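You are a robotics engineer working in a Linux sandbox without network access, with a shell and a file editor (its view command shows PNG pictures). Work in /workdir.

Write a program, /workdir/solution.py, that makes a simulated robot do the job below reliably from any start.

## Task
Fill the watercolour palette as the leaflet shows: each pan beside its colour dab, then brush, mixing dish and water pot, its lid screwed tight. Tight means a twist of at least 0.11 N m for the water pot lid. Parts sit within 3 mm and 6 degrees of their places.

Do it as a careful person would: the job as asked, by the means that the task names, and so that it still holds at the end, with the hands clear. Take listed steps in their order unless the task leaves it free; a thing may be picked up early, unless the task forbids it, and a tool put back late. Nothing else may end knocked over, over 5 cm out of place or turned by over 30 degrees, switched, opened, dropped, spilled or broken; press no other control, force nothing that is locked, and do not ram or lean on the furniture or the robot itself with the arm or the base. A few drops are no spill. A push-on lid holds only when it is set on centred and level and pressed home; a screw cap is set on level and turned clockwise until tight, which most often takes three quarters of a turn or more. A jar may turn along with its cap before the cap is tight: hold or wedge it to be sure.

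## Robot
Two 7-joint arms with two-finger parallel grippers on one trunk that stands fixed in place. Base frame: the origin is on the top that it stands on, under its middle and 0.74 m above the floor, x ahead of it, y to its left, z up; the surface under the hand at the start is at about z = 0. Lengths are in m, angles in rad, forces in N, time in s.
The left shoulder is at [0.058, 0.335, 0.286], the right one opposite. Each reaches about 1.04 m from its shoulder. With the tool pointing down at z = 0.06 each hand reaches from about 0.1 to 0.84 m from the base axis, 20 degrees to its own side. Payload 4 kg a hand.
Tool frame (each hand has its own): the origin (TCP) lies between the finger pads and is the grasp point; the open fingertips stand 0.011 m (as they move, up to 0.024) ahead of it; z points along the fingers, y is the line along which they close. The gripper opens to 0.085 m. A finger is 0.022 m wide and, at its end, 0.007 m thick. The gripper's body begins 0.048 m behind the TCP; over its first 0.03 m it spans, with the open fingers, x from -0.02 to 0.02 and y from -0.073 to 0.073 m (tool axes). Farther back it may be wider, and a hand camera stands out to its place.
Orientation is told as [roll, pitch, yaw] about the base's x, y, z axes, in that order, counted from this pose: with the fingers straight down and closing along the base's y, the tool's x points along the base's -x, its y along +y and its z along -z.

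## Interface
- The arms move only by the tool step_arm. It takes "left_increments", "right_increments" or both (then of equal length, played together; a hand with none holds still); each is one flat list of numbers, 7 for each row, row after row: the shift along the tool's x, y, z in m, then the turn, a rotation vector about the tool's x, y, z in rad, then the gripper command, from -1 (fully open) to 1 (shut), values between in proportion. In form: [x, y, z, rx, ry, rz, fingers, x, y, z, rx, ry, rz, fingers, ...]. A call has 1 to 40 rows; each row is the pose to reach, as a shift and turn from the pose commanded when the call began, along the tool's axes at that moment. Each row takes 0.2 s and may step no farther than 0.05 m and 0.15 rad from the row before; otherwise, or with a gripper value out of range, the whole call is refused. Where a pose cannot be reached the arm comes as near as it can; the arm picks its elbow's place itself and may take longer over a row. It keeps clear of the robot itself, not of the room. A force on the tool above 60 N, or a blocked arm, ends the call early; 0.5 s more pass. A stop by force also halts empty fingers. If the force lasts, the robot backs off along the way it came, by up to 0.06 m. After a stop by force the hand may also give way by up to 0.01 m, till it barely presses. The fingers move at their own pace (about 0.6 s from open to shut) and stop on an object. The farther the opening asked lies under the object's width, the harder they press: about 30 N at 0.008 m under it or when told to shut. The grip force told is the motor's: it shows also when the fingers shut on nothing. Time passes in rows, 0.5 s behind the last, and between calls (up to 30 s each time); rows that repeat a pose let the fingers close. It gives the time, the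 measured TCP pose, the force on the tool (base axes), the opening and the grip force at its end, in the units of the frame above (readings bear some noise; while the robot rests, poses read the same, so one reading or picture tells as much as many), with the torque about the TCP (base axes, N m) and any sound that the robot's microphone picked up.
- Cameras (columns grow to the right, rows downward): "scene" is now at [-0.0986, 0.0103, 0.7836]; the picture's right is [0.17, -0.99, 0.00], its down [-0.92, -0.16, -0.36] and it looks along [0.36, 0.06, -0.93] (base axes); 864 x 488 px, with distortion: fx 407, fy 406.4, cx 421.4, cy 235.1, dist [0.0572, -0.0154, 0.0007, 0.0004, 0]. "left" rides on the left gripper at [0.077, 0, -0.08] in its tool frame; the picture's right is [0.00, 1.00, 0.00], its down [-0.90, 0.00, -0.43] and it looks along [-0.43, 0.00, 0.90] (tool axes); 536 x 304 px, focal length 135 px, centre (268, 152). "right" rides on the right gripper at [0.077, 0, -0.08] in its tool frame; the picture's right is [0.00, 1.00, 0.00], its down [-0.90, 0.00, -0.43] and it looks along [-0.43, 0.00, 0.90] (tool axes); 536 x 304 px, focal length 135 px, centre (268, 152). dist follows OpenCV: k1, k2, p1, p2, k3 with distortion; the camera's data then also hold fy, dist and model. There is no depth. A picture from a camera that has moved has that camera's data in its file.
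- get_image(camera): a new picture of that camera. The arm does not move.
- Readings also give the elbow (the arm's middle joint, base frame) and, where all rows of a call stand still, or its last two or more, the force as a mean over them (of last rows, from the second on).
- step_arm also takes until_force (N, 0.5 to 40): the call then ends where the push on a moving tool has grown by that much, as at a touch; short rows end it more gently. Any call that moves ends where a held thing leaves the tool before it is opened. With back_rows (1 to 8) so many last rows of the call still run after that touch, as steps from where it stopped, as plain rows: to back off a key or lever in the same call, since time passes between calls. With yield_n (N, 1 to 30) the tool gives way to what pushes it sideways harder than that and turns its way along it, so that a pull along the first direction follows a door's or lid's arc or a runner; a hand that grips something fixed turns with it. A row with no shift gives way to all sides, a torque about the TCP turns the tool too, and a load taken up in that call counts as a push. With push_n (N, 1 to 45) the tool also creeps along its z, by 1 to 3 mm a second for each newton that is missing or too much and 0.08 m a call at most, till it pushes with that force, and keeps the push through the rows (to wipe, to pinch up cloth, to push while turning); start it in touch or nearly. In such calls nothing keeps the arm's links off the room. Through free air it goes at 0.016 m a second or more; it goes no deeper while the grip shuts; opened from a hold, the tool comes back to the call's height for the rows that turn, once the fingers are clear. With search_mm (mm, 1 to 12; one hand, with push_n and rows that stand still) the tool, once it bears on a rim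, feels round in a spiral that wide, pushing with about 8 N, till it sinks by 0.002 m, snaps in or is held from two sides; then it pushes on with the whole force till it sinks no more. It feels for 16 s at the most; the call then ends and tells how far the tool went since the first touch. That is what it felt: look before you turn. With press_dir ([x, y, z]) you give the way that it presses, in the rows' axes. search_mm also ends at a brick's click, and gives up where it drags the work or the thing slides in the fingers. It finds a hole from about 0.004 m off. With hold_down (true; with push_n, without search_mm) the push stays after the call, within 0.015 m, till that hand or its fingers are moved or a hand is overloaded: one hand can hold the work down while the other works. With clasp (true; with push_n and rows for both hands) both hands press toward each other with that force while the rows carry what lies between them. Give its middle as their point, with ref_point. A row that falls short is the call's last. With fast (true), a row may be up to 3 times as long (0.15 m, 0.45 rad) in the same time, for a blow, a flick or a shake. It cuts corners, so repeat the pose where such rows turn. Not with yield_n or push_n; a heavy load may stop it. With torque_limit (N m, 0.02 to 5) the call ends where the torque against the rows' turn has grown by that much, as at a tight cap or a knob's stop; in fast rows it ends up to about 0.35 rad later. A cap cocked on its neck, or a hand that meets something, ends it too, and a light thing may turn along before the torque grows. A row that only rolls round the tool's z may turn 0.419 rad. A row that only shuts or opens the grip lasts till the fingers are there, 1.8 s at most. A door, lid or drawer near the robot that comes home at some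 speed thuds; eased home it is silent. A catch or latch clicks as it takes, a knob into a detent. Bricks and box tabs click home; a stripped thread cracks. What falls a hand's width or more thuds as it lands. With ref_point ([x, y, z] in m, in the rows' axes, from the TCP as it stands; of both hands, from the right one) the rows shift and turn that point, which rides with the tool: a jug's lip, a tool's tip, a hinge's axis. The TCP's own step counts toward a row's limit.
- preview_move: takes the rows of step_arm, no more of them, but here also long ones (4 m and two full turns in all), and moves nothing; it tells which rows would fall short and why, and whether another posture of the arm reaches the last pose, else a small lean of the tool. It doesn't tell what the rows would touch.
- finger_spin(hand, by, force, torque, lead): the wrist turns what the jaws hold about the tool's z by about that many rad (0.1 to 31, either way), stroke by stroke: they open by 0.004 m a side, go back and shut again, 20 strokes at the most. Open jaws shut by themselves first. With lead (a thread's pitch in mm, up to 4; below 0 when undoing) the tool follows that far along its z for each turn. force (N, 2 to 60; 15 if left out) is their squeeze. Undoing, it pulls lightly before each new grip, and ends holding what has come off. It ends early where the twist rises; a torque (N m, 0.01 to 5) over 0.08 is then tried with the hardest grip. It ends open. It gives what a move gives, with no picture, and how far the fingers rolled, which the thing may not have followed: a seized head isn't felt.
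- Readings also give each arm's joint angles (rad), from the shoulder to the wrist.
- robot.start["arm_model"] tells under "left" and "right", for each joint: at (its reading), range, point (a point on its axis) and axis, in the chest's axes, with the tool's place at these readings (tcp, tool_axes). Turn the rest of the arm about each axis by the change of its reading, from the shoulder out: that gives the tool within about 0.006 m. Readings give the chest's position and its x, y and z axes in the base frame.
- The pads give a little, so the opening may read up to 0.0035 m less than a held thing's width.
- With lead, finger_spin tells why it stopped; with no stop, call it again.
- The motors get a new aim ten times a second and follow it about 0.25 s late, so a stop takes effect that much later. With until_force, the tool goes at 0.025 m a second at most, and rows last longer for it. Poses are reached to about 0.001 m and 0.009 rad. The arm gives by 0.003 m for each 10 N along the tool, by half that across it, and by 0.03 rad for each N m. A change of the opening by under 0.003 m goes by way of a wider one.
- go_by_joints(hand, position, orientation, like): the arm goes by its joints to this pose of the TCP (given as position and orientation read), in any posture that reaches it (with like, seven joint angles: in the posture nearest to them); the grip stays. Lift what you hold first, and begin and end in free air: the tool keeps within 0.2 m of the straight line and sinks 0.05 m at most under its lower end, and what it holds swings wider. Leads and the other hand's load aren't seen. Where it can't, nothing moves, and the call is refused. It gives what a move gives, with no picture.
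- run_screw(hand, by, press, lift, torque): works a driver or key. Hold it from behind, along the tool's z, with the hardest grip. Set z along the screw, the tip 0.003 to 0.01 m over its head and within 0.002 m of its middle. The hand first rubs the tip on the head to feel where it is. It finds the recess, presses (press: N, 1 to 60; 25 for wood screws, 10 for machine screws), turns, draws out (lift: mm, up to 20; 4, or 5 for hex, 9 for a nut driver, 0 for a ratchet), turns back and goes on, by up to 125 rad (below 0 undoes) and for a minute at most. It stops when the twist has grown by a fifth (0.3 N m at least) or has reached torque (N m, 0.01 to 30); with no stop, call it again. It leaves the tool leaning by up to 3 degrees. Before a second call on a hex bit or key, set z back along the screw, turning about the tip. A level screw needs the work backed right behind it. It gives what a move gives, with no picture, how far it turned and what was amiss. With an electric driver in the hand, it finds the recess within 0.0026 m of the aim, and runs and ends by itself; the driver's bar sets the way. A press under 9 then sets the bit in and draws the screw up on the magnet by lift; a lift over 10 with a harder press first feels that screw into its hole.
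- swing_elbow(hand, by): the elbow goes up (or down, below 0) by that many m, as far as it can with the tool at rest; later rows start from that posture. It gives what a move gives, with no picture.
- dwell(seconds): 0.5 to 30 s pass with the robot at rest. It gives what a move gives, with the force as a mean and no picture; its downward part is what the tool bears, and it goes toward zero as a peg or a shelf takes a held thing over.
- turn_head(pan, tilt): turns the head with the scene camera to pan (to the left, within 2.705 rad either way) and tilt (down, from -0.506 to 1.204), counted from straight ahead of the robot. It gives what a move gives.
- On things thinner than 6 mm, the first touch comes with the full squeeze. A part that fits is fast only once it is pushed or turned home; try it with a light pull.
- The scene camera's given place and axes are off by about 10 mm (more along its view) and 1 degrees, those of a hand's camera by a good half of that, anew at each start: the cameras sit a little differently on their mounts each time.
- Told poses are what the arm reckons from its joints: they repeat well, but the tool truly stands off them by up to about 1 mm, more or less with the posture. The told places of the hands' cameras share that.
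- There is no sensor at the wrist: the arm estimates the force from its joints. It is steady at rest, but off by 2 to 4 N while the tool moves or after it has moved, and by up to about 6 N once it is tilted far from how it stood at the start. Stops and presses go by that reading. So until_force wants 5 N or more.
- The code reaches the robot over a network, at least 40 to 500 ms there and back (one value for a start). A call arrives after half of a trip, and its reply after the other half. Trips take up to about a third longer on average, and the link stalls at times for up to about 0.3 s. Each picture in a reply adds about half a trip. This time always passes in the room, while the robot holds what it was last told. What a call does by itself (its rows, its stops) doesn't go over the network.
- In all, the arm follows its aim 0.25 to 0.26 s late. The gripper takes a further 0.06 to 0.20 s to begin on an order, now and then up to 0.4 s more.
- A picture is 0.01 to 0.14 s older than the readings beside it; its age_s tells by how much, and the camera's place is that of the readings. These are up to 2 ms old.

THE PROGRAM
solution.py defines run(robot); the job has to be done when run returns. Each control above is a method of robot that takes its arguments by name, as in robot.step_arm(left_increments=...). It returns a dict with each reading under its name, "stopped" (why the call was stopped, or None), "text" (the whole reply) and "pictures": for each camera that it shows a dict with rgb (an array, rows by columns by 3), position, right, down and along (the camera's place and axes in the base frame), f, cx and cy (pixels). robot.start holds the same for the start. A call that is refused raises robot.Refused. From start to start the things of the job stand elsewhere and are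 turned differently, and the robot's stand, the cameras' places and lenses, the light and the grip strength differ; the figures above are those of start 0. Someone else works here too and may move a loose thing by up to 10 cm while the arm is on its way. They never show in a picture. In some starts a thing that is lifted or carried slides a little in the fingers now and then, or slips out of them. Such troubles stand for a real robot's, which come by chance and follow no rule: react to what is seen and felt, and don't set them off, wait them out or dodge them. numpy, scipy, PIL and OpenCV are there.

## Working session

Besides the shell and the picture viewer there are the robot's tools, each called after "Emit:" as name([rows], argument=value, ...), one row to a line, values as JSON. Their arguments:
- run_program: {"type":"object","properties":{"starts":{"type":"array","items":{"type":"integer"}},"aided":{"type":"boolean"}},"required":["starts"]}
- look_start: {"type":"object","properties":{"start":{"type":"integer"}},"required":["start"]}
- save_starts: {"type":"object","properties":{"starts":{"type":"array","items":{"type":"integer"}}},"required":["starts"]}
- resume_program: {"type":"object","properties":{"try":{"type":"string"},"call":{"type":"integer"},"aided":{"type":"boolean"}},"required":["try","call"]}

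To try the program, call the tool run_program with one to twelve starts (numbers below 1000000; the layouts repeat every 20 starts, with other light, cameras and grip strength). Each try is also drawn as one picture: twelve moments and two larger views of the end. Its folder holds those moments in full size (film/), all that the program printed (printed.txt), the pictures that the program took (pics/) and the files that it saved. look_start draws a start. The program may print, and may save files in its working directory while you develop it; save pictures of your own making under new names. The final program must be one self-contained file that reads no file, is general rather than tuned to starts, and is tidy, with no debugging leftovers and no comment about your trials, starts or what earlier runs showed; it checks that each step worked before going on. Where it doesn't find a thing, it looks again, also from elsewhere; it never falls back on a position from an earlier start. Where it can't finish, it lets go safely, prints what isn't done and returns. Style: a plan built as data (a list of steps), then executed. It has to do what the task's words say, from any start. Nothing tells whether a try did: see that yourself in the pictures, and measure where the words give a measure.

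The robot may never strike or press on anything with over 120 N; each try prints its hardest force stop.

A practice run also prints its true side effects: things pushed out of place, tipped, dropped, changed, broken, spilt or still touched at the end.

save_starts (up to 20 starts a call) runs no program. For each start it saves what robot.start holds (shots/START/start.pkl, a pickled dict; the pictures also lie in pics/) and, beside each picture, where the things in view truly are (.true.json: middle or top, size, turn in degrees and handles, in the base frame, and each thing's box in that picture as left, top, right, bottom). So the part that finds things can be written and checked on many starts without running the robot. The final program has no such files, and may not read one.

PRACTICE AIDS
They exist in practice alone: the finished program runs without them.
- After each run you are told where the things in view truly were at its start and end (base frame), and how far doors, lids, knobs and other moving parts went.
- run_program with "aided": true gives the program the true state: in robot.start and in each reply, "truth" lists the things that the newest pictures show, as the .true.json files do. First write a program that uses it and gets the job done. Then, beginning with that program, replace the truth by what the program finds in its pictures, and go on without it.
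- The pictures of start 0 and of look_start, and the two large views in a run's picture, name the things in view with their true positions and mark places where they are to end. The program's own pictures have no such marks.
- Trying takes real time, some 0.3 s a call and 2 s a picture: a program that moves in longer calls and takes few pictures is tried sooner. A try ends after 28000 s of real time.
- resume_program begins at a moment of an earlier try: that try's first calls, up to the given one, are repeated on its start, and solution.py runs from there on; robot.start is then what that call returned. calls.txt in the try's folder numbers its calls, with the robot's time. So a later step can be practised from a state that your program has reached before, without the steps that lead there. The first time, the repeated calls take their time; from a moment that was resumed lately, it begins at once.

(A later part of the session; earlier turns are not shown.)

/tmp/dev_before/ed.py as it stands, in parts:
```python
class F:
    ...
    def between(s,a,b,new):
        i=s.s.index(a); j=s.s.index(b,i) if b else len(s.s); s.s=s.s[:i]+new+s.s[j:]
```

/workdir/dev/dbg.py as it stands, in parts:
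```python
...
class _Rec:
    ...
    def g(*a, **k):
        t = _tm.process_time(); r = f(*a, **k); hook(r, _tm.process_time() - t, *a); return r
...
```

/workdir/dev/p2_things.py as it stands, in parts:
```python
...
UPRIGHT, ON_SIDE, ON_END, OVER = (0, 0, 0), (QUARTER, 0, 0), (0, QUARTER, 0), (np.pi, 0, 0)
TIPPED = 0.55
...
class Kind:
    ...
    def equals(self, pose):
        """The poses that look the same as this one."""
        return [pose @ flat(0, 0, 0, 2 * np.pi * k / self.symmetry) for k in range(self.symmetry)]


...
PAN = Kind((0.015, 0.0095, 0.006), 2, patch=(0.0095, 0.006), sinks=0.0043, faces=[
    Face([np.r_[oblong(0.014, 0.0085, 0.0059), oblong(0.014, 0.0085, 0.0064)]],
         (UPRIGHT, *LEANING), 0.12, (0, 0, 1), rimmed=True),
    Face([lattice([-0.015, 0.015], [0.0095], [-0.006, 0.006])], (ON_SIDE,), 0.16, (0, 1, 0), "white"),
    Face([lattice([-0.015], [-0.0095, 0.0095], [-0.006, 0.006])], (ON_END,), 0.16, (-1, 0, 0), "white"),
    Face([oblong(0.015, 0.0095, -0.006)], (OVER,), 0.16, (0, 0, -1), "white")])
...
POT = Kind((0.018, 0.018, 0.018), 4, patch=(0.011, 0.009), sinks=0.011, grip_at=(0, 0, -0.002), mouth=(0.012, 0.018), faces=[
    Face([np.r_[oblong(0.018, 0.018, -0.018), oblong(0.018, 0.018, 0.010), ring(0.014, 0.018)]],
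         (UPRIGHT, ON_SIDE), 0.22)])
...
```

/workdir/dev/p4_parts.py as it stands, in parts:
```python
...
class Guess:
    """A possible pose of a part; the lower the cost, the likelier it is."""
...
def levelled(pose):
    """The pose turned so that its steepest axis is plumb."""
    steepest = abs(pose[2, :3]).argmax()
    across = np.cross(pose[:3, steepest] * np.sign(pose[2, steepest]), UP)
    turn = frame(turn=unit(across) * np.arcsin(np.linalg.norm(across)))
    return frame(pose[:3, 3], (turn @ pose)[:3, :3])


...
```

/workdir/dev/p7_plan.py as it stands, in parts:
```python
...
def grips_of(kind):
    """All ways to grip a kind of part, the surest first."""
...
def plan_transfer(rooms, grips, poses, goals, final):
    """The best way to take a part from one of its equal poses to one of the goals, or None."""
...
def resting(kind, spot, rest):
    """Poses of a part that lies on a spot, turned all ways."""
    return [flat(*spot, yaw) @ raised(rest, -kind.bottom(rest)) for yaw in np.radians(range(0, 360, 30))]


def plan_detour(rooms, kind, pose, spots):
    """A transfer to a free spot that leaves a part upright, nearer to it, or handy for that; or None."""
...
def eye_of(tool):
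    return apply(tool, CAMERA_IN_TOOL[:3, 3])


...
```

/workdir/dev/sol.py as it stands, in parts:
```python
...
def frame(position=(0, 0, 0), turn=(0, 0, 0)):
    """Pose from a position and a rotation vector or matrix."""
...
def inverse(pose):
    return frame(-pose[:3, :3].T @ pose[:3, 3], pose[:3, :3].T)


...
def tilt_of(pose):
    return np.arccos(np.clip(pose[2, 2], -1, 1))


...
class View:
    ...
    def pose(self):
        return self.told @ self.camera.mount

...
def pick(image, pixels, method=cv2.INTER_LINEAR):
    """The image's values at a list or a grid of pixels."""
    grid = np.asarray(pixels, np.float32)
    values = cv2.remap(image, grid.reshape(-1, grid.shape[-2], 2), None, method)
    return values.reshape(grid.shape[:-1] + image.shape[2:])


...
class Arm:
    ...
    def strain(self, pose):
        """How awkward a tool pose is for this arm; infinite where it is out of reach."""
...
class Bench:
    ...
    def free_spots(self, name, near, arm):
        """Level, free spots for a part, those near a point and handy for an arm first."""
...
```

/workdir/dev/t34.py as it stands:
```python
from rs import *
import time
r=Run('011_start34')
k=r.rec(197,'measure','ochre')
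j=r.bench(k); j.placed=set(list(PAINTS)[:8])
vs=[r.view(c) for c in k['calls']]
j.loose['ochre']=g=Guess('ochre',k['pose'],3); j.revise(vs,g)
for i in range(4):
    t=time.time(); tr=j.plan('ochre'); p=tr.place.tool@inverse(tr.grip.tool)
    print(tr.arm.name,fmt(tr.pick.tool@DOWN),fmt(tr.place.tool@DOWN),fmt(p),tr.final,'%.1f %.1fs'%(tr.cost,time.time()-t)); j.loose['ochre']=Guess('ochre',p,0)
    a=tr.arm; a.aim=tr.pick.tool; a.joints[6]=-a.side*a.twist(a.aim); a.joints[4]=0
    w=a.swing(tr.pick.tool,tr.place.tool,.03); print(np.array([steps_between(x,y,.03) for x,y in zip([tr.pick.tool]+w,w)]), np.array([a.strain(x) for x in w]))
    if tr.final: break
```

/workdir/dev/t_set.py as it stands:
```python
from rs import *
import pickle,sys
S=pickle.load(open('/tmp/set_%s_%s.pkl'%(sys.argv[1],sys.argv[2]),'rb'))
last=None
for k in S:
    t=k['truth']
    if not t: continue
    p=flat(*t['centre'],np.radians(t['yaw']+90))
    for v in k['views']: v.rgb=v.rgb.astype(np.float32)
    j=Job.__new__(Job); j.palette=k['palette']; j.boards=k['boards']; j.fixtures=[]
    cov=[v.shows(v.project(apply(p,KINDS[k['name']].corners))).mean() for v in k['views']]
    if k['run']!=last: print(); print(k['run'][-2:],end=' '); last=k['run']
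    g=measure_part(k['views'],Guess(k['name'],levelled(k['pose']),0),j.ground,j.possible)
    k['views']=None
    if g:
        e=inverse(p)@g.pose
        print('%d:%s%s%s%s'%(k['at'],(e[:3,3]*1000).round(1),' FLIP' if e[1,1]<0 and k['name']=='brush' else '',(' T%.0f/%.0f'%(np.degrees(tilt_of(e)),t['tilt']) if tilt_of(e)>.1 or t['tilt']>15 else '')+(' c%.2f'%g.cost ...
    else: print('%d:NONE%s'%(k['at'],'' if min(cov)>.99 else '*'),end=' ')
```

```bash
cd /workdir/dev && cat p3*.py; timeout 400 python3 t_set.py 015 pot; timeout 400 python3 t_set.py 014 pot
```

```text
# ---------------------------------------------------------------- pictures

CAMERA_IN_TOOL = frame((0.077, 0, -0.0803), (0, -0.4451, 0)) @ flat(0, 0, 0, np.pi / 2)


def fingertip(gap):
    """How far the fingertips stand ahead of the TCP at this opening."""
    return np.sqrt(0.057 ** 2 - (gap / 2 - 0.0055) ** 2) - 0.0326


@dataclass
class Camera:
    """What has been learnt about a camera: its mounting error and its colours."""
    mount: np.ndarray = field(default_factory=frame)
    white: np.ndarray = field(default_factory=lambda: np.full(3, 210.0))
    colours: dict = field(default_factory=lambda: {k: np.array(c) for k, c in COLOURS.items()})


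class View:
    """One picture with the geometry of the camera that took it."""

    def __init__(self, picture, camera, tool=None, gap=None):
        self.camera, self.rgb = camera, np.asarray(picture["rgb"], np.float32)
        axes = np.array([picture[k] for k in ("right", "down", "along")]).T
        self.told = frame(picture["position"], Rotation.from_matrix(axes).as_matrix())
        self.focal = np.array([picture["f"], picture.get("fy", picture["f"])])
        self.centre = np.array([picture["cx"], picture["cy"]]) - 0.5
        self.dist = np.asarray(picture.get("dist", np.zeros(5)), float)
        self.clear = np.ones(self.rgb.shape[:2], np.uint8)
        self.blobs = None
        if tool is not None:
            self.told = blend(self.told, tool @ CAMERA_IN_TOOL, 0.5)
            self.tool = self.told @ inverse(CAMERA_IN_TOOL)
            self.mask_fingers(gap)

    @property
    def pose(self):
        return self.told @ self.camera.mount

    def mask_fingers(self, gap):
        tip = fingertip(gap)
        for side in (-1, 1):
            pad = lattice([-0.012, 0.012], side * (gap / 2 + np.array([0, 0.009])), [tip + 0.001, -0.02])
            link = np.r_[lattice([-0.016, 0.016], side * (gap / 2 + np.array([0.004, 0.018])), [tip - 0.018]),
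                         lattice([-0.021, 0.021], [side * 0.01, side * 0.08], [-0.048])]
            for piece in (pad, link):
                hull = cv2.convexHull(np.round(self.project(apply(self.tool, piece))).astype(np.int32))
                cv2.fillConvexPoly(self.clear, hull, 0)

    def project(self, points, pose=None):
        seen = apply(inverse(self.pose if pose is None else pose), points)
        xy = np.clip(seen[..., :2] / np.maximum(seen[..., 2:], 1e-3), -50, 50)
        if self.dist.any():
            k1, k2, p1, p2, k3 = self.dist
            r2 = np.minimum((xy ** 2).sum(-1, keepdims=True), 2.0)
            skew = np.array([p2, p1])
            xy = xy * (1 + r2 * (k1 + r2 * (k2 + r2 * k3)) + 2 * (xy @ skew)[..., None]) + r2 * skew
        return xy * self.focal + self.centre

    def on_level(self, pixels, z):
        """Where the rays through these pixels meet the level z."""
        xy = (np.asarray(pixels, float).reshape(-1, 2) - self.centre) / self.focal
        if self.dist.any():
            xy = cv2.undistortPoints(xy[:, None], np.eye(3), self.dist)[:, 0]
        pose = self.pose
        rays = np.c_[xy, np.ones(len(xy))] @ pose[:3, :3].T
        return pose[:3, 3] + rays * (z - pose[2, 3]) / np.minimum(rays[:, 2:], -1e-3)

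    def shows(self, pixels):
        return pick(self.clear, pixels, cv2.INTER_NEAREST) > 0

    def colour_at(self, pixels):
        return pick(self.rgb, pixels) / self.camera.white


def pick(image, pixels, method=cv2.INTER_LINEAR):
    """The image's values at a list or a grid of pixels."""
    grid = np.asarray(pixels, np.float32)
    values = cv2.remap(image, grid.reshape(-1, grid.shape[-2], 2), None, method)
    return values.reshape(grid.shape[:-1] + image.shape[2:])


def tone(colour):
    """Colour as hue and saturation, with a lesser weight on the brightness."""
    total = np.sum(colour, -1, keepdims=True) + 0.15
    return np.concatenate([(np.asarray(colour) + 0.05) / total, 0.13 * np.log(total)], -1)


def tone_gap(a, b):
    return np.linalg.norm(tone(a) - tone(b), axis=-1)


# ---------------------------------------------------------------- the palette

def spot_palette(view, near=(0.35, 0.0), reach=0.45):
    """Rough pose of the palette: where the pattern of dabs fits best."""
    step = 0.002
    span = np.arange(-reach - 0.09, reach + 0.09, step)
    grid = lattice(near[0] + span, near[1] + span, DABS[:1, 2]).reshape(len(span), len(span), 3)
    pixels = view.project(grid)
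    top = view.colour_at(pixels).astype(np.float32)
    white = cv2.blur(cv2.dilate(top, np.ones((9, 9))), (5, 5))
    tones, shown = tone(top / np.maximum(white, 0.2)), view.shows(pixels)
    likeness = [shown * np.exp(-((tones - tone(c)) ** 2).sum(-1) / (0.6 * tone_gap(c, np.ones(3))) ** 2)
                for c in PAINTS.values()]
    rim = 43
    size = len(span) - 2 * rim
    best, pose = 3.0, None
    for yaw in np.radians(np.arange(-180, 180, 2)):
        offsets = np.round(apply(flat(0, 0, 0, yaw), DABS)[:, :2] / step).astype(int) + rim
        score = sum(image[i:i + size, j:j + size] for image, (i, j) in zip(likeness, offsets))
        _, peak, _, (j, i) = cv2.minMaxLoc(cv2.blur(score, (3, 3)))
        if peak > best:
            best, pose = peak, flat(*grid[i + rim, j + rim, :2], 0, yaw)
    return pose


def trace_dab(view, palette, middle):
    """Pixel of the middle, colour and surrounding white of the dab near this point, or None."""
    spokes = ring(1, 0, 40) * (0.005, 0.0085, 0)
    radii = np.linspace(0, 1.7, 52)
    each = np.arange(len(spokes))
    for _ in range(4):
        pixels = view.project(apply(palette, middle + spokes[:, None] * radii[:, None]))
        if not view.shows(pixels[:, :42]).all():
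            return None
        colours = view.colour_at(pixels)
        colour = np.median(colours[:, :14], (0, 1))
        change = np.linalg.norm(colours - colour, axis=-1)
        level = max(0.5 * np.median(change[:, 38:45]), 0.04)
        edge = np.argmax(change > level, 1)
        inner, outer = change[each, edge - 1], change[each, edge]
        radius = radii[edge - 1] + radii[1] * np.clip((level - inner) / (outer - inner + 1e-9), 0, 1)
        moments = cv2.moments((spokes[:, :2] * radius[:, None] * 1000).astype(np.float32))
        if moments["m00"] < 20:
            return None
        middle = middle + np.array([moments["m10"], moments["m01"], 0]) / moments["m00"] / 1000
    if (edge > 0).all() and 100 < moments["m00"] < 175:
        return view.project(apply(palette, middle)), colour, np.median(colours[:, 40:46], (0, 1))
    return None


def trace_dabs(view, palette):
    """The dabs that show whole and in their own colours: {index: (pixel, colour, white)}."""
    found = {}
    for index, name in enumerate(PAINTS):
        dab = trace_dab(view, palette, DABS[index])
        if dab and tone_gap(dab[1] / dab[2], view.camera.colours[name]) < 0.16:
            found[index] = dab
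    return found


def dab_errors(view, dabs, palette, camera_pose=None):
    pixels = np.array([dab[0] for dab in dabs.values()])
    return (view.project(apply(palette, DABS[list(dabs)]), camera_pose) - pixels).ravel()


def fit_palette(view, palette, least):
    """The palette's pose, refined on at least so many dabs in one view; None if they are not there."""
    dabs = trace_dabs(view, palette)
    if len(dabs) < least:
        return None
    for stiffness in (200, 10):
        fit = least_squares(lambda x: np.r_[dab_errors(view, dabs, palette @ flat(*x[:2], 0, x[2])), stiffness * x[2]],
                            np.zeros(3), loss="soft_l1", f_scale=0.2, x_scale=(1, 1, 10))
        if np.median(abs(fit.fun)) < 0.3 and (len(dabs) > 3 or abs(fit.x).max() < 0.002):
            return palette @ flat(*fit.x[:2], 0, fit.x[2])
    return None


def fit_mount(sightings, palette, palette_known=False):
    """A camera's mount and the palette's pose from (view, dabs) pairs, and the worst view's misfit."""
    slack = 1e-5 if palette_known else 1.0
    scale = np.array([0.008] * 3 + [0.015] * 3 + [slack] * 3)

    def poses(x):
        x = x * scale
        return frame(x[:3], x[3:6]), palette @ flat(x[6], x[7], 0, x[8])

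    def errors(x):
        mount, pose = poses(x)
        return np.concatenate([dab_errors(v, dabs, pose, v.told @ mount) for v, dabs in sightings] + [0.3 * x])

    fit = least_squares(errors, least_squares(errors, np.zeros(9), x_scale="jac").x,
                        loss="soft_l1", f_scale=0.4, x_scale="jac")
    mount, pose = poses(fit.x)
    return mount, pose, max(np.median(abs(dab_errors(v, dabs, pose, v.told @ mount))) for v, dabs in sightings)


def fit_camera(camera, sightings, palette, palette_known=False):
    """Learn a camera's mount and colours from (view, dabs) pairs; gives the palette's pose."""
    camera.mount, pose, _ = fit_mount(sightings, palette, palette_known)
    for index, name in enumerate(PAINTS):
        seen = [dabs[index][1] / dabs[index][2] for _, dabs in sightings if index in dabs]
        if seen:
            camera.colours[name] = np.median(seen, 0)
    camera.white = camera.white * np.median([dab[2] for _, dabs in sightings for dab in dabs.values()], 0)
    return pose



26 126:[ 1.7 -2.8 -3.4] T96/90 c0.65 130:[ 1.3  0.9 -2.6] T88/90 c0.54 143:[ 1.1 -1.2  0.4] T90/90 c0.53 157:[ 0.1  0.  -0.1] T93/90 c0.47 172:[ 0.7 -1.  -1.2] 186:[-0.  -1.1 -1. ] 
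26 123:[-0.4  0.3 -0.6] 138:[-0.5  0.7 -0.3] T86/90 c0.41 142:[-0.7  0.6 -0.4] T86/90 c0.44 
41 118:[-0.   0.5 -0.6] 131:[0.  0.  0.1] T86/90 c0.40 135:[-1.   0.5 -0.5] T90/90 c0.44 
```

```bash
cd /workdir/dev && cat > /tmp/e.py <<'EOF'
from ed import F
with F('p2_things.py') as f:
    f.r("mouth: the radius and height of its open end, if it is hollow.", "mouth: the radius and height of its open end, if it is hollow, and the least contrast that shows in it.")
    f.r("mouth=(0.0205, 0.007)", "mouth=(0.0205, 0.007, 0.27)")
    f.r("""grip_at=(0, 0, -0.002), mouth=(0.012, 0.018), faces=[""", """grip_at=(0, 0, -0.002),
           mouth=(0.012, 0.018, 0.2), faces=[""")
    f.r("mouth=(0.013, -0.0062)", "mouth=(0.013, -0.0062, 0.5)")
with F('p4_parts.py') as f:
    f.r("""    radius, height = kind.mouth
    votes = 0.1 * len(views) * pose[2, 2]
""", """    radius, height, contrast = kind.mouth
    votes = 0.1 * len(views) * (abs(pose[2, 2]) < 0.7)
""")
    f.r("1)), 0.9) - 0.3)", "1)), 0.9) - contrast)")
    f.r("""                          key=lambda g: g.cost)

    best = None
""", """                          key=lambda g: g.cost)
        if kind is POT and best and tilt_of(best.pose) > TIPPED:
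            yield from [Guess(name, best.pose @ frame(turn=turn), 0) for turn in (ON_SIDE, ON_END, OVER)]

    best = None
""")
with F('p7_plan.py') as f:
    f.between("def plan_detour(", "def eye_of(", '''def plan_detour(rooms, kind, pose, spots, last_grip):
    """A transfer to a free spot that leaves a part fit for its last grip, nearer to upright, or handy for that."""
    def plan(poses, goals):
        return plan_transfer(rooms, grips_of(kind), poses, goals, False) if goals else None

    def better(spot):
        if tilt_of(pose) > 2.2:
            return resting(kind, spot, frame(turn=ON_SIDE if kind is PAN else ON_END))
        return [goal for goal in resting(kind, spot, frame())
                if any(arm.strain(equal @ last_grip.tool) < 1 for arm in rooms for equal in kind.equals(goal))]

    for spot in spots:
        transfer = plan(kind.equals(pose), better(spot))
        if transfer:
            return transfer
    for spot in spots if tilt_of(pose) > TIPPED else []:
        lying = resting(kind, spot, frame(turn=levelled(pose)[:3, :3]))
        onward = plan([equal for one in lying for equal in kind.equals(one)], better(spot))
        transfer = onward and plan(kind.equals(pose), kind.equals(onward.pick.tool @ inverse(onward.grip.tool)))
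        if transfer:
            return transfer
    return None


''')
with F('p9_job.py') as f:
    f.r("""        transfer = plan_detour(rooms, kind, pose, self.free_spots(name, pose[:3, 3], ideal.arm)[:5]) or direct
""", """        spots = self.free_spots(name, pose[:3, 3], ideal.arm)
        transfer = plan_detour(rooms, kind, pose, spots[:6], ideal.grip) or direct
""")
EOF
cat ed.py; PYTHONPATH=. python3 /tmp/e.py; grep -n "def eye_of" p7_plan.py; ./build.sh dbg; for r in 015 014 013; do timeout 400 python3 t_set.py $r pot; done; python3 t34.py
```

```text
class F:
    def __init__(s,f): s.f=f; s.s=open(f).read()
    def __enter__(s): return s
    def __exit__(s,t,*a):
        if t is None: open(s.f,'w').write(s.s)
    def r(s,a,b,n=1):
        assert s.s.count(a)>=1 and (n==0 or s.s.count(a)==n),(s.f,s.s.count(a),a); s.s=s.s.replace(a,b)
    def between(s,a,b,new):
        i=s.s.index(a); j=s.s.index(b,i) if b else len(s.s); s.s=s.s[:i]+new+s.s[j:]
132:def eye_of(tool):
2015 ../solution.py

26 126:[ 0.1  0.4 -0.9] T93/90 c0.36 130:[-0.1  0.6 -0.9] T92/90 c0.36 143:[-0.4 -0.3  0.2] T91/90 c0.49 157:[ 0.1  0.  -0.1] T93/90 c0.47 172:[ 0.7 -1.  -1.2] 186:[-0.  -1.1 -1. ] 
26 123:[-0.4  0.3 -0.6] 138:[-0.5  0.7 -0.3] T86/90 c0.41 142:[-0.7  0.6 -0.4] T86/90 c0.44 
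41 118:[-0.   0.5 -0.6] 131:[0.  0.  0.1] T86/90 c0.40 135:[-1.   0.5 -0.5] T90/90 c0.44 
31 367:[-0.1 -0.2 -1. ] 381:[-0.5 -0.5 -0.9] 
35 408:[-0.9 -0.3 -0.5] 422:[ 0.7 -0.2 -0.6] 
36 386:[ 0.2 -0.3 -1.2] 400:[ 0.9  0.6 -0.2] T6/0 
37 372:[-1.  -0.5 -0.3] 386:[-0.4  4.1  0.1] c0.39 390:[-0.8 -0.1 -1.6] c0.33 
38 331:[ 0.5 -0.2 -0.9] 345:[ 0.2 -0.5 -1.9] c0.32 
39 363:[-0.   0.3 -0.4] 377:[ 0.3  0.6 -0.9] 
40 384:[-0.8  0.3 -0.4]* 398:[ 0.  -0.4 -0.3] 
46 446:[ 0.8 -0.4 -0.7] 460:[ 1.2 -1.5 -0.5] 
48 329:[-0.8  0.4 -2. ] 343:[ 0.1  0.6 -0.9] 
49 396:[-0.8 -0.5 -0.9] 410:[-0.3 -0.6  0. ] 
54 435:[ 0.3 -0.7 -0.5] 453:[-0.1 -0.5 -0.5] T6/0 left [198.1 286.5  31. ] y171 t30.0 [349.7 253.   37. ] y81 t30.0 [350.  255.   15.5] y-9 t90.0 False 4.7 3.2s
[0.9 0.8 0.9 0.8 0.8 0.9 0.8 0.8 0.9 0.8 0.8 0.9 0.8 0.8] [0. 0. 0. 0. 0. 0. 0. 0. 0. 0. 0. 0. 0. 0.]
left [353.3 275.   31.5] y-99 t45.0 [342.  241.2  32.2] y-120 t45.0 [350. 255.  12.] y150 t0.0 False 4.0 0.8s
[0.9 0.9 0.8 0.8 0.8 0.9 0.9 0.8 0.9 0.8 0.9 0.9 0.8 0.8 0.8 0.9 0.8] [0.  0.  0.  0.  0.  0.  0.  0.  0.  0.  0.  0.1 0.1 0.2 0.2 0.2 0.3]
left [351.5 257.6  34.6] y-120 t0.0 [279.2  95.   46.6] y90 t0.0 [279.2  98.   24. ] y-0 t0.0 True 1.5 0.2s
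[0.9 0.9 0.9 0.9 0.9 0.9 0.9 0.9 0.9 0.9 0.9 0.7 0.9 0.9 0.9 0.9 0.9 0.9 0.9 0.9 0.9 0.9 0.7] [0. 0. 0. 0. 0. 0. 0. 0. 0. 0. 0. 0. 0. 0. 0. 0. 0. 0. 0. 0. 0. 0. 0.]
```

```bash
cd /workdir; tail -5 solution.py
```

```text
    except Exception:
        if not _R.live: raise
        print(_tb.format_exc())
    if _R.live: _R.f.close()
    print((' ' * 128 + '\n') * 24 + 'calls', _R.n, 'sim', _R.t, 'real %.0f cpu %.0f' % (_tm.time() - t, _tm.process_time() - c))
```

Emit:
run_program(starts=[42,43,44,45,47,50,52,53,61,64,73,81], aided=true)

```text
start 42: the program ran to its end; ended at 758 s after 432 calls; force stops 0; side effects: none; picture: runs/016_start42/film.png
truly, at the start (base frame, m): paint pan middle [0.425, 0.321, 0.012], turned -65.0 degrees; paint pan middle [0.197, 0.326, 0.006], turned 2.0 degrees; paint pan middle [0.271, -0.178, 0.012], turned -138.0 degrees; paint pan middle [0.346, 0.339, 0.012], turned 70.0 degrees; paint pan middle [0.28, 0.388, 0.012], turned 55.0 degrees; paint pan middle [0.13, -0.278, 0.006], turned -116.0 degrees; paint pan middle [0.381, 0.292, 0.012], turned 165.0 degrees; paint pan middle [0.457, 0.272, 0.011], turned 53.0 degrees; paint pan middle [0.253, 0.318, 0.012], turned -79.0 degrees; paint pan middle [0.136, -0.131, 0.006], turned -118.0 degrees; paint pan middle [0.329, 0.393, 0.012], turned -94.0 degrees; paint pan middle [0.586, 0.396, 0.006], turned 13.0 degrees; pocket brush middle [0.42, -0.236, 0.018], turned -91.0 degrees; square water pot middle [0.379, -0.167, 0.024], turned 16.0 degrees; mixing dish middle [0.355, -0.32, 0.014], turned 25.0 degrees; water pot lid middle [0.292, -0.234, 0.012], turned 128.0 degrees
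truly, at the end (base frame, m): paint pan middle [0.344, 0.144, 0.024], turned -92.0 degrees; paint pan middle [0.343, 0.121, 0.024], turned -92.0 degrees; paint pan middle [0.343, 0.098, 0.024], turned -92.0 degrees; paint pan middle [0.342, 0.074, 0.024], turned -92.0 degrees; paint pan middle [0.341, 0.052, 0.024], turned 88.0 degrees; paint pan middle [0.34, 0.029, 0.024], turned -92.0 degrees; paint pan middle [0.282, 0.146, 0.024], turned 88.0 degrees; paint pan middle [0.281, 0.123, 0.024], turned 88.0 degrees; paint pan middle [0.281, 0.1, 0.024], turned -92.0 degrees; paint pan middle [0.28, 0.076, 0.024], turned -92.0 degrees; paint pan middle [0.279, 0.053, 0.024], turned -92.0 degrees; paint pan middle [0.279, 0.03, 0.024], turned -92.0 degrees; pocket brush middle [0.311, 0.079, 0.03], turned -92.0 degrees; square water pot middle [0.34, -0.027, 0.036], turned -2.0 degrees; mixing dish middle [0.276, -0.025, 0.026], turned 79.0 degrees; water pot lid middle [0.34, -0.027, 0.053], turned -12.0 degrees
           
                                                                                                                                
                                                                                                                                
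                                                                                                                                
                                                                                                                                
                                                                                                                                
                                                                                                                                
                                                                                                                                
                                                                                                                                
                                                                                                                                
                                                                                                                                
                                                                                                                                
                                                                                                                                
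                                                                                                                                
                                                                                                                                
                                                                                                                                
                                                                                                                                
                                                                                                                                
                                                                                                                                
                                                                                                                                
calls 432 sim 758.0 real 1185 cpu 87

start 43: the program ran to its end; ended at 810 s after 393 calls; force stops 0; side effects: none; picture: runs/016_start43/film.png
truly, at the start (base frame, m): paint pan middle [0.532, 0.283, 0.006], turned 27.0 degrees; paint pan middle [0.286, 0.196, 0.012], turned -38.0 degrees; paint pan middle [0.142, -0.155, 0.006], turned 80.0 degrees; paint pan middle [0.331, 0.297, 0.012], turned -179.0 degrees; paint pan middle [0.229, 0.319, 0.012], turned 161.0 degrees; paint pan middle [0.26, -0.356, 0.012], turned 32.0 degrees; paint pan middle [0.371, 0.239, 0.012], turned 2.0 degrees; paint pan middle [0.449, 0.184, 0.012], turned 58.0 degrees; paint pan middle [0.28, 0.252, 0.012], turned -18.0 degrees; paint pan middle [0.256, -0.281, 0.012], turned -118.0 degrees; paint pan middle [0.367, 0.382, 0.012], turned -136.0 degrees; paint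 pan middle [0.605, 0.286, 0.006], turned 138.0 degrees; pocket brush middle [0.418, -0.287, 0.018], turned -95.0 degrees; square water pot middle [0.345, -0.196, 0.024], turned -95.0 degrees; mixing dish middle [0.312, -0.337, 0.014], turned 175.0 degrees; water pot lid middle [0.357, -0.253, 0.012], turned 177.0 degrees
truly, at the end (base frame, m): paint pan middle [0.341, 0.094, 0.024], turned 90.0 degrees; paint pan middle [0.341, 0.071, 0.024], turned -90.0 degrees; paint pan middle [0.341, 0.049, 0.024], turned 90.0 degrees; paint pan middle [0.341, 0.025, 0.024], turned -90.0 degrees; paint pan middle [0.341, 0.002, 0.024], turned 90.0 degrees; paint pan middle [0.341, -0.022, 0.024], turned 90.0 degrees; paint pan middle [0.278, 0.094, 0.024], turned 90.0 degrees; paint pan middle [0.279, 0.071, 0.024], turned -90.0 degrees; paint pan middle [0.279, 0.048, 0.024], turned -90.0 degrees; paint pan middle [0.279, 0.025, 0.024], turned -90.0 degrees; paint pan middle [0.279, 0.002, 0.024], turned -90.0 degrees; paint pan middle [0.279, -0.021, 0.024], turned 90.0 degrees; pocket brush middle [0.311, 0.027, 0.03], turned -90.0 degrees; square water pot middle [0.342, -0.077, 0.036], turned -90.0 degrees; mixing dish middle [0.279, -0.077, 0.026], turned 166.0 degrees; water pot lid middle [0.342, -0.077, 0.053], turned 9.0 degrees
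           
                                                                                                                                
                                                                                                                                
                                                                                                                                
                                                                                                                                
                                                                                                                                
                                                                                                                                
                                                                                                                                
                                                                                                                                
                                                                                                                                
                                                                                                                                
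                                                                                                                                
                                                                                                                                
                                                                                                                                
                                                                                                                                
                                                                                                                                
                                                                                                                                
                                                                                                                                
                                                                                                                                
                                                                                                                                
calls 393 sim 809.6 real 1252 cpu 81

start 44: the program ran to its end; ended at 876 s after 459 calls; force stops 0; side effects: none; picture: runs/016_start44/film.png
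truly, at the start (base frame, m): paint pan middle [0.426, 0.277, 0.006], turned 114.0 degrees; paint pan middle [0.099, 0.22, 0.006], turned -2.0 degrees; paint pan middle [0.216, -0.205, 0.012], turned 24.0 degrees; paint pan middle [0.339, 0.325, 0.012], turned -35.0 degrees; paint pan middle [0.173, 0.421, 0.012], turned -63.0 degrees; paint pan middle [0.15, -0.286, 0.01], turned 140.0 degrees; paint pan middle [0.303, 0.231, 0.012], turned -164.0 degrees; paint pan middle [0.358, 0.253, 0.012], turned -99.0 degrees; paint pan middle [0.228, 0.346, 0.012], turned 134.0 degrees; paint pan middle [0.078, -0.163, 0.006], turned -123.0 degrees; paint pan middle [0.282, 0.376, 0.012], turned -96.0 degrees; paint pan middle [0.416, 0.366, 0.009], turned 65.0 degrees; pocket brush middle [0.365, -0.247, 0.018], turned -88.0 degrees; square water pot middle [0.313, -0.141, 0.024], turned 171.0 degrees; mixing dish middle [0.304, -0.311, 0.014], turned -4.0 degrees; water pot lid middle [0.285, -0.237, 0.012], turned -88.0 degrees
truly, at the end (base frame, m): paint pan middle [0.291, 0.145, 0.024], turned 90.0 degrees; paint pan middle [0.291, 0.122, 0.024], turned -90.0 degrees; paint pan middle [0.292, 0.098, 0.024], turned 90.0 degrees; paint pan middle [0.292, 0.075, 0.024], turned -90.0 degrees; paint pan middle [0.291, 0.051, 0.024], turned -90.0 degrees; paint pan middle [0.291, 0.028, 0.024], turned 90.0 degrees; paint pan middle [0.229, 0.145, 0.024], turned 90.0 degrees; paint pan middle [0.229, 0.122, 0.024], turned -90.0 degrees; paint pan middle [0.229, 0.099, 0.024], turned 90.0 degrees; paint pan middle [0.229, 0.075, 0.024], turned -90.0 degrees; paint pan middle [0.229, 0.052, 0.024], turned -90.0 degrees; paint pan middle [0.229, 0.029, 0.024], turned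 90.0 degrees; pocket brush middle [0.26, 0.078, 0.03], turned -90.0 degrees; square water pot middle [0.293, -0.027, 0.036], turned -179.0 degrees; mixing dish middle [0.229, -0.027, 0.026], turned -7.0 degrees; water pot lid middle [0.293, -0.027, 0.053], turned 99.0 degrees
          
                                                                                                                                
                                                                                                                                
                                                                                                                                
                                                                                                                                
                                                                                                                                
                                                                                                                                
                                                                                                                                
                                                                                                                                
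                                                                                                                                
                                                                                                                                
                                                                                                                                
                                                                                                                                
                                                                                                                                
                                                                                                                                
                                                                                                                                
                                                                                                                                
                                                                                                                                
                                                                                                                                
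                                                                                                                                
calls 459 sim 876.0 real 1305 cpu 105

start 45: the program ran to its end; ended at 764 s after 399 calls; force stops 0; side effects: none; picture: runs/016_start45/film.png
truly, at the start (base frame, m): paint pan middle [0.388, 0.433, 0.012], turned 46.0 degrees; paint pan middle [0.21, 0.25, 0.006], turned -168.0 degrees; paint pan middle [0.141, -0.081, 0.006], turned 134.0 degrees; paint pan middle [0.305, 0.399, 0.012], turned -59.0 degrees; paint pan middle [0.079, -0.108, 0.006], turned 159.0 degrees; paint pan middle [0.274, 0.324, 0.012], turned 78.0 degrees; paint pan middle [0.444, 0.361, 0.012], turned -134.0 degrees; paint pan middle [0.254, 0.377, 0.012], turned -134.0 degrees; paint pan middle [0.193, -0.123, 0.009], turned 139.0 degrees; paint pan middle [0.323, 0.518, 0.012], turned -60.0 degrees; paint pan middle [0.433, 0.476, 0.012], turned -73.0 degrees; pocket brush middle [0.413, -0.135, 0.018], turned -90.0 degrees; square water pot middle [0.282, -0.059, 0.024], turned 33.0 degrees; mixing dish middle [0.291, -0.293, 0.008], turned -113.0 degrees; water pot lid middle [0.301, -0.147, 0.012], turned -46.0 degrees; paint parts board middle [0.33, -0.125, 0.01], turned -90.0 degrees
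truly, at the end (base frame, m): paint pan middle [0.341, 0.244, 0.024], turned 91.0 degrees; paint pan middle [0.341, 0.222, 0.024], turned 90.0 degrees; paint pan middle [0.341, 0.199, 0.024], turned 90.0 degrees; paint pan middle [0.341, 0.175, 0.024], turned -90.0 degrees; paint pan middle [0.341, 0.152, 0.024], turned -90.0 degrees; paint pan middle [0.341, 0.129, 0.024], turned 90.0 degrees; paint pan middle [0.279, 0.245, 0.024], turned -90.0 degrees; paint pan middle [0.278, 0.221, 0.024], turned -90.0 degrees; paint pan middle [0.279, 0.199, 0.024], turned 90.0 degrees; paint pan middle [0.279, 0.175, 0.024], turned 90.0 degrees; paint pan middle [0.278, 0.152, 0.024], turned -90.0 degrees; paint pan middle [0.279, 0.128, 0.024], turned -90.0 degrees; pocket brush middle [0.31, 0.178, 0.03], turned -90.0 degrees; square water pot middle [0.342, 0.073, 0.036], turned 91.0 degrees; mixing dish middle [0.278, 0.072, 0.026], turned -97.0 degrees; water pot lid middle [0.342, 0.073, 0.053], turned 157.0 degrees
           
                                                                                                                                
                                                                                                                                
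                                                                                                                                
                                                                                                                                
                                                                                                                                
                                                                                                                                
                                                                                                                                
                                                                                                                                
                                                                                                                                
                                                                                                                                
                                                                                                                                
                                                                                                                                
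                                                                                                                                
                                                                                                                                
                                                                                                                                
                                                                                                                                
                                                                                                                                
                                                                                                                                
                                                                                                                                
calls 399 sim 763.5 real 1118 cpu 85

start 47: the program ran to its end; ended at 709 s after 407 calls; force stops 0; side effects: none; picture: runs/016_start47/film.png
truly, at the start (base frame, m): paint pan middle [0.463, 0.213, 0.012], turned -104.0 degrees; paint pan middle [0.21, 0.127, 0.01], turned 134.0 degrees; paint pan middle [0.241, -0.224, 0.012], turned 1.0 degrees; paint pan middle [0.311, 0.207, 0.012], turned 50.0 degrees; paint pan middle [0.104, 0.218, 0.006], turned 165.0 degrees; paint pan middle [0.311, -0.405, 0.012], turned 19.0 degrees; paint pan middle [0.378, 0.112, 0.012], turned 77.0 degrees; paint pan middle [0.456, 0.154, 0.012], turned -101.0 degrees; paint pan middle [0.266, 0.247, 0.012], turned 112.0 degrees; paint pan middle [0.184, -0.241, 0.006], turned 45.0 degrees; paint pan middle [0.351, 0.314, 0.012], turned 63.0 degrees; paint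 pan middle [0.46, 0.302, 0.012], turned -1.0 degrees; pocket brush middle [0.438, -0.322, 0.018], turned -90.0 degrees; square water pot middle [0.359, -0.237, 0.024], turned -90.0 degrees; mixing dish middle [0.359, -0.384, 0.014], turned -90.0 degrees; water pot lid middle [0.36, -0.293, 0.012], turned -93.0 degrees
truly, at the end (base frame, m): paint pan middle [0.341, 0.045, 0.024], turned -90.0 degrees; paint pan middle [0.341, 0.022, 0.024], turned 90.0 degrees; paint pan middle [0.341, -0.002, 0.024], turned 90.0 degrees; paint pan middle [0.341, -0.025, 0.024], turned 90.0 degrees; paint pan middle [0.341, -0.048, 0.024], turned 90.0 degrees; paint pan middle [0.341, -0.072, 0.024], turned 90.0 degrees; paint pan middle [0.279, 0.045, 0.024], turned 90.0 degrees; paint pan middle [0.279, 0.022, 0.024], turned 90.0 degrees; paint pan middle [0.279, -0.002, 0.024], turned 90.0 degrees; paint pan middle [0.279, -0.025, 0.024], turned 90.0 degrees; paint pan middle [0.279, -0.048, 0.024], turned -90.0 degrees; paint pan middle [0.279, -0.071, 0.024], turned -90.0 degrees; pocket brush middle [0.31, -0.023, 0.03], turned -90.0 degrees; square water pot middle [0.342, -0.127, 0.036], turned -89.0 degrees; mixing dish middle [0.279, -0.127, 0.026], turned -31.0 degrees; water pot lid middle [0.342, -0.127, 0.053], turned 88.0 degrees
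           
                                                                                                                                
                                                                                                                                
                                                                                                                                
                                                                                                                                
                                                                                                                                
                                                                                                                                
                                                                                                                                
                                                                                                                                
                                                                                                                                
                                                                                                                                
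                                                                                                                                
                                                                                                                                
                                                                                                                                
                                                                                                                                
                                                                                                                                
                                                                                                                                
                                                                                                                                
                                                                                                                                
                                                                                                                                
calls 407 sim 709.1 real 1080 cpu 85

start 50: the program ran to its end; ended at 873 s after 430 calls; force stops 0; side effects: none; picture: runs/016_start50/film.png
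truly, at the start (base frame, m): paint pan middle [0.402, 0.285, 0.012], turned 176.0 degrees; paint pan middle [0.127, 0.238, 0.006], turned 94.0 degrees; paint pan middle [0.149, -0.095, 0.006], turned -11.0 degrees; paint pan middle [0.327, 0.295, 0.012], turned 90.0 degrees; paint pan middle [0.275, 0.465, 0.006], turned 72.0 degrees; paint pan middle [0.152, -0.349, 0.006], turned 141.0 degrees; paint pan middle [0.292, 0.227, 0.012], turned 108.0 degrees; paint pan middle [0.368, 0.234, 0.012], turned -160.0 degrees; paint pan middle [0.212, 0.305, 0.012], turned -75.0 degrees; paint pan middle [0.242, -0.181, 0.012], turned -179.0 degrees; paint pan middle [0.355, 0.386, 0.012], turned -81.0 degrees; paint pan middle [0.463, 0.406, 0.006], turned -167.0 degrees; pocket brush middle [0.413, -0.235, 0.018], turned -90.0 degrees; square water pot middle [0.333, -0.15, 0.024], turned -90.0 degrees; mixing dish middle [0.264, -0.305, 0.014], turned 41.0 degrees; water pot lid middle [0.339, -0.207, 0.012], turned 171.0 degrees
truly, at the end (base frame, m): paint pan middle [0.34, 0.144, 0.024], turned -90.0 degrees; paint pan middle [0.34, 0.122, 0.024], turned 90.0 degrees; paint pan middle [0.34, 0.098, 0.024], turned 90.0 degrees; paint pan middle [0.34, 0.075, 0.024], turned 90.0 degrees; paint pan middle [0.34, 0.052, 0.024], turned -91.0 degrees; paint pan middle [0.34, 0.028, 0.024], turned 90.0 degrees; paint pan middle [0.278, 0.145, 0.024], turned 90.0 degrees; paint pan middle [0.278, 0.121, 0.024], turned -90.0 degrees; paint pan middle [0.277, 0.099, 0.024], turned -90.0 degrees; paint pan middle [0.277, 0.075, 0.024], turned 90.0 degrees; paint pan middle [0.278, 0.051, 0.024], turned -90.0 degrees; paint pan middle [0.278, 0.029, 0.024], turned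 90.0 degrees; pocket brush middle [0.309, 0.078, 0.03], turned -90.0 degrees; square water pot middle [0.341, -0.027, 0.036], turned -88.0 degrees; mixing dish middle [0.277, -0.027, 0.026], turned 49.0 degrees; water pot lid middle [0.341, -0.027, 0.053], turned 10.0 degrees
           
                                                                                                                                
                                                                                                                                
                                                                                                                                
                                                                                                                                
                                                                                                                                
                                                                                                                                
                                                                                                                                
                                                                                                                                
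                                                                                                                                
                                                                                                                                
                                                                                                                                
                                                                                                                                
                                                                                                                                
                                                                                                                                
                                                                                                                                
                                                                                                                                
                                                                                                                                
                                                                                                                                
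                                                                                                                                
calls 430 sim 872.5 real 1262 cpu 78

start 52: the program ran to its end; ended at 902 s after 442 calls; force stops 0; side effects: none; picture: runs/016_start52/film.png
truly, at the start (base frame, m): paint pan middle [0.348, 0.192, 0.012], turned 82.0 degrees; paint pan middle [0.08, 0.178, 0.006], turned 74.0 degrees; paint pan middle [0.162, -0.259, 0.01], turned 48.0 degrees; paint pan middle [0.298, 0.219, 0.012], turned 95.0 degrees; paint pan middle [0.199, 0.332, 0.012], turned 78.0 degrees; paint pan middle [0.228, -0.426, 0.012], turned -166.0 degrees; paint pan middle [0.264, 0.177, 0.012], turned 126.0 degrees; paint pan middle [0.372, 0.133, 0.012], turned 70.0 degrees; paint pan middle [0.099, 0.248, 0.006], turned -79.0 degrees; paint pan middle [0.222, -0.369, 0.012], turned 120.0 degrees; paint pan middle [0.303, 0.269, 0.012], turned 65.0 degrees; paint pan middle [0.463, 0.222, 0.006], turned -106.0 degrees; pocket brush middle [0.369, -0.357, 0.018], turned -94.0 degrees; square water pot middle [0.296, -0.267, 0.024], turned -94.0 degrees; mixing dish middle [0.285, -0.413, 0.014], turned -94.0 degrees; water pot lid middle [0.291, -0.339, 0.012], turned -94.0 degrees
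truly, at the end (base frame, m): paint pan middle [0.292, 0.044, 0.024], turned 89.0 degrees; paint pan middle [0.291, 0.021, 0.024], turned -90.0 degrees; paint pan middle [0.291, -0.002, 0.024], turned 90.0 degrees; paint pan middle [0.29, -0.025, 0.024], turned 90.0 degrees; paint pan middle [0.291, -0.048, 0.024], turned 90.0 degrees; paint pan middle [0.29, -0.071, 0.024], turned -90.0 degrees; paint pan middle [0.229, 0.045, 0.024], turned 90.0 degrees; paint pan middle [0.229, 0.022, 0.024], turned 90.0 degrees; paint pan middle [0.229, -0.002, 0.024], turned -90.0 degrees; paint pan middle [0.229, -0.025, 0.024], turned 90.0 degrees; paint pan middle [0.228, -0.049, 0.024], turned 90.0 degrees; paint pan middle [0.229, -0.072, 0.024], turned -90.0 degrees; pocket brush middle [0.259, -0.022, 0.03], turned -90.0 degrees; square water pot middle [0.291, -0.127, 0.036], turned -89.0 degrees; mixing dish middle [0.227, -0.127, 0.026], turned -40.0 degrees; water pot lid middle [0.291, -0.127, 0.053], turned 144.0 degrees
          
                                                                                                                                
                                                                                                                                
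                                                                                                                                
                                                                                                                                
                                                                                                                                
                                                                                                                                
                                                                                                                                
                                                                                                                                
                                                                                                                                
                                                                                                                                
                                                                                                                                
                                                                                                                                
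                                                                                                                                
                                                                                                                                
                                                                                                                                
                                                                                                                                
                                                                                                                                
                                                                                                                                
                                                                                                                                
calls 442 sim 902.0 real 1375 cpu 119

start 53: the program ran to its end; ended at 677 s after 262 calls; force stops 0; side effects: none; picture: runs/016_start53/film.png
truly, at the start (base frame, m): paint pan middle [0.332, 0.2, 0.012], turned -138.0 degrees; paint pan middle [0.154, 0.116, 0.011], turned 85.0 degrees; paint pan middle [0.178, -0.268, 0.012], turned 148.0 degrees; paint pan middle [0.28, 0.225, 0.012], turned -81.0 degrees; paint pan middle [0.172, 0.266, 0.012], turned -126.0 degrees; paint pan middle [0.261, -0.494, 0.006], turned -131.0 degrees; paint pan middle [0.28, 0.153, 0.012], turned -99.0 degrees; paint pan middle [0.411, 0.141, 0.01], turned 64.0 degrees; paint pan middle [0.146, 0.212, 0.006], turned -15.0 degrees; paint pan middle [0.233, -0.319, 0.012], turned -119.0 degrees; paint pan middle [0.307, 0.271, 0.012], turned 20.0 degrees; paint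 pan middle [0.529, 0.255, 0.006], turned 131.0 degrees; pocket brush middle [0.363, -0.335, 0.018], turned -90.0 degrees; square water pot middle [0.283, -0.25, 0.024], turned -90.0 degrees; mixing dish middle [0.258, -0.412, 0.014], turned 126.0 degrees; water pot lid middle [0.283, -0.322, 0.012], turned -90.0 degrees
truly, at the end (base frame, m): paint pan middle [0.291, 0.045, 0.024], turned -90.0 degrees; paint pan middle [0.291, 0.021, 0.024], turned -90.0 degrees; paint pan middle [0.291, -0.002, 0.024], turned 90.0 degrees; paint pan middle [0.292, -0.025, 0.024], turned -90.0 degrees; paint pan middle [0.291, -0.048, 0.024], turned -90.0 degrees; paint pan middle [0.291, -0.072, 0.024], turned -90.0 degrees; paint pan middle [0.229, 0.044, 0.024], turned -90.0 degrees; paint pan middle [0.229, 0.021, 0.024], turned 90.0 degrees; paint pan middle [0.146, 0.212, 0.006], turned -15.0 degrees; paint pan middle [0.233, -0.319, 0.012], turned -119.0 degrees; paint pan middle [0.307, 0.271, 0.012], turned 20.0 degrees; paint pan middle [0.529, 0.255, 0.006], turned 131.0 degrees; pocket brush middle [0.363, -0.335, 0.018], turned -90.0 degrees; square water pot middle [0.283, -0.25, 0.024], turned -90.0 degrees; mixing dish middle [0.258, -0.412, 0.014], turned 126.0 degrees; water pot lid middle [0.283, -0.322, 0.012], turned -90.0 degrees
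          
                                                                                                                                
                                                                                                                                
                                                                                                                                
                                                                                                                                
                                                                                                                                
                                                                                                                                
                                                                                                                                
                                                                                                                                
                                                                                                                                
                                                                                                                                
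                                                                                                                                
                                                                                                                                
                                                                                                                                
                                                                                                                                
                                                                                                                                
                                                                                                                                
                                                                                                                                
                                                                                                                                
                                                                                                                                
calls 262 sim 676.8 real 1020 cpu 170

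start 61: the program ran to its end; ended at 840 s after 473 calls; force stops 0; side effects: none; picture: runs/016_start61/film.png
truly, at the start (base frame, m): paint pan middle [0.431, 0.247, 0.012], turned 90.0 degrees; paint pan middle [0.2, 0.155, 0.01], turned 95.0 degrees; paint pan middle [0.168, -0.25, 0.006], turned -178.0 degrees; paint pan middle [0.352, 0.197, 0.012], turned -109.0 degrees; paint pan middle [0.065, 0.232, 0.006], turned 21.0 degrees; paint pan middle [0.376, -0.504, 0.006], turned 64.0 degrees; paint pan middle [0.289, 0.175, 0.012], turned -68.0 degrees; paint pan middle [0.433, 0.174, 0.012], turned -23.0 degrees; paint pan middle [0.192, 0.214, 0.006], turned -85.0 degrees; paint pan middle [0.228, -0.34, 0.012], turned -165.0 degrees; paint pan middle [0.296, 0.297, 0.012], turned -119.0 degrees; paint pan middle [0.376, 0.303, 0.012], turned 159.0 degrees; pocket brush middle [0.426, -0.324, 0.018], turned -92.0 degrees; square water pot middle [0.326, -0.252, 0.024], turned 10.0 degrees; mixing dish middle [0.344, -0.383, 0.014], turned -92.0 degrees; water pot lid middle [0.381, -0.308, 0.012], turned 26.0 degrees
truly, at the end (base frame, m): paint pan middle [0.341, 0.045, 0.024], turned 90.0 degrees; paint pan middle [0.341, 0.021, 0.024], turned 90.0 degrees; paint pan middle [0.341, -0.001, 0.024], turned 90.0 degrees; paint pan middle [0.341, -0.025, 0.024], turned 90.0 degrees; paint pan middle [0.341, -0.049, 0.024], turned 90.0 degrees; paint pan middle [0.341, -0.072, 0.024], turned 90.0 degrees; paint pan middle [0.279, 0.045, 0.024], turned -90.0 degrees; paint pan middle [0.279, 0.022, 0.024], turned -90.0 degrees; paint pan middle [0.279, -0.002, 0.024], turned -89.0 degrees; paint pan middle [0.279,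 -0.025, 0.024], turned -91.0 degrees; paint pan middle [0.279, -0.048, 0.024], turned 90.0 degrees; paint pan middle [0.279, -0.071, 0.024], turned 90.0 degrees; pocket brush middle [0.31, -0.023, 0.03], turned -90.0 degrees; square water pot middle [0.342, -0.127, 0.036], turned -1.0 degrees; mixing dish middle [0.278, -0.127, 0.026], turned -35.0 degrees; water pot lid middle [0.342, -0.127, 0.053], turned -147.0 degrees
          
                                                                                                                                
                                                                                                                                
                                                                                                                                
                                                                                                                                
                                                                                                                                
                                                                                                                                
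                                                                                                                                
                                                                                                                                
                                                                                                                                
                                                                                                                                
                                                                                                                                
                                                                                                                                
                                                                                                                                
                                                                                                                                
                                                                                                                                
                                                                                                                                
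                                                                                                                                
                                                                                                                                
                                                                                                                                
calls 473 sim 839.7 real 1328 cpu 104

start 64: the program ran to its end; ended at 887 s after 442 calls; force stops 0; side effects: none; picture: runs/016_start64/film.png
truly, at the start (base frame, m): paint pan middle [0.426, 0.277, 0.006], turned 114.0 degrees; paint pan middle [0.099, 0.22, 0.006], turned -2.0 degrees; paint pan middle [0.216, -0.205, 0.012], turned 24.0 degrees; paint pan middle [0.339, 0.325, 0.012], turned -35.0 degrees; paint pan middle [0.173, 0.421, 0.012], turned -63.0 degrees; paint pan middle [0.15, -0.286, 0.01], turned 140.0 degrees; paint pan middle [0.303, 0.231, 0.012], turned -164.0 degrees; paint pan middle [0.358, 0.253, 0.012], turned -99.0 degrees; paint pan middle [0.228, 0.346, 0.012], turned 134.0 degrees; paint pan middle [0.078, -0.163, 0.006], turned -123.0 degrees; paint pan middle [0.282, 0.376, 0.012], turned -96.0 degrees; paint pan middle [0.416, 0.366, 0.009], turned 65.0 degrees; pocket brush middle [0.365, -0.247, 0.018], turned -88.0 degrees; square water pot middle [0.312, -0.141, 0.024], turned 171.0 degrees; mixing dish middle [0.304, -0.311, 0.014], turned -4.0 degrees; water pot lid middle [0.285, -0.237, 0.012], turned -88.0 degrees
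truly, at the end (base frame, m): paint pan middle [0.291, 0.145, 0.024], turned 90.0 degrees; paint pan middle [0.291, 0.121, 0.024], turned 90.0 degrees; paint pan middle [0.291, 0.098, 0.024], turned 90.0 degrees; paint pan middle [0.291, 0.075, 0.024], turned -90.0 degrees; paint pan middle [0.291, 0.052, 0.024], turned -90.0 degrees; paint pan middle [0.291, 0.028, 0.024], turned 90.0 degrees; paint pan middle [0.229, 0.145, 0.024], turned 90.0 degrees; paint pan middle [0.229, 0.121, 0.024], turned -90.0 degrees; paint pan middle [0.229, 0.098, 0.024], turned 90.0 degrees; paint pan middle [0.229, 0.075, 0.024], turned -90.0 degrees; paint pan middle [0.229, 0.051, 0.024], turned -90.0 degrees; paint pan middle [0.229, 0.029, 0.024], turned -91.0 degrees; pocket brush middle [0.26, 0.077, 0.03], turned -90.0 degrees; square water pot middle [0.292, -0.027, 0.036], turned -179.0 degrees; mixing dish middle [0.229, -0.027, 0.026], turned 2.0 degrees; water pot lid middle [0.292, -0.027, 0.053], turned 106.0 degrees
           
                                                                                                                                
                                                                                                                                
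                                                                                                                                
                                                                                                                                
                                                                                                                                
                                                                                                                                
                                                                                                                                
                                                                                                                                
                                                                                                                                
                                                                                                                                
                                                                                                                                
                                                                                                                                
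                                                                                                                                
                                                                                                                                
                                                                                                                                
                                                                                                                                
                                                                                                                                
                                                                                                                                
                                                                                                                                
calls 442 sim 886.5 real 1298 cpu 89

start 73: the program ran to its end; ended at 814 s after 445 calls; force stops 0; side effects: none; picture: runs/016_start73/film.png
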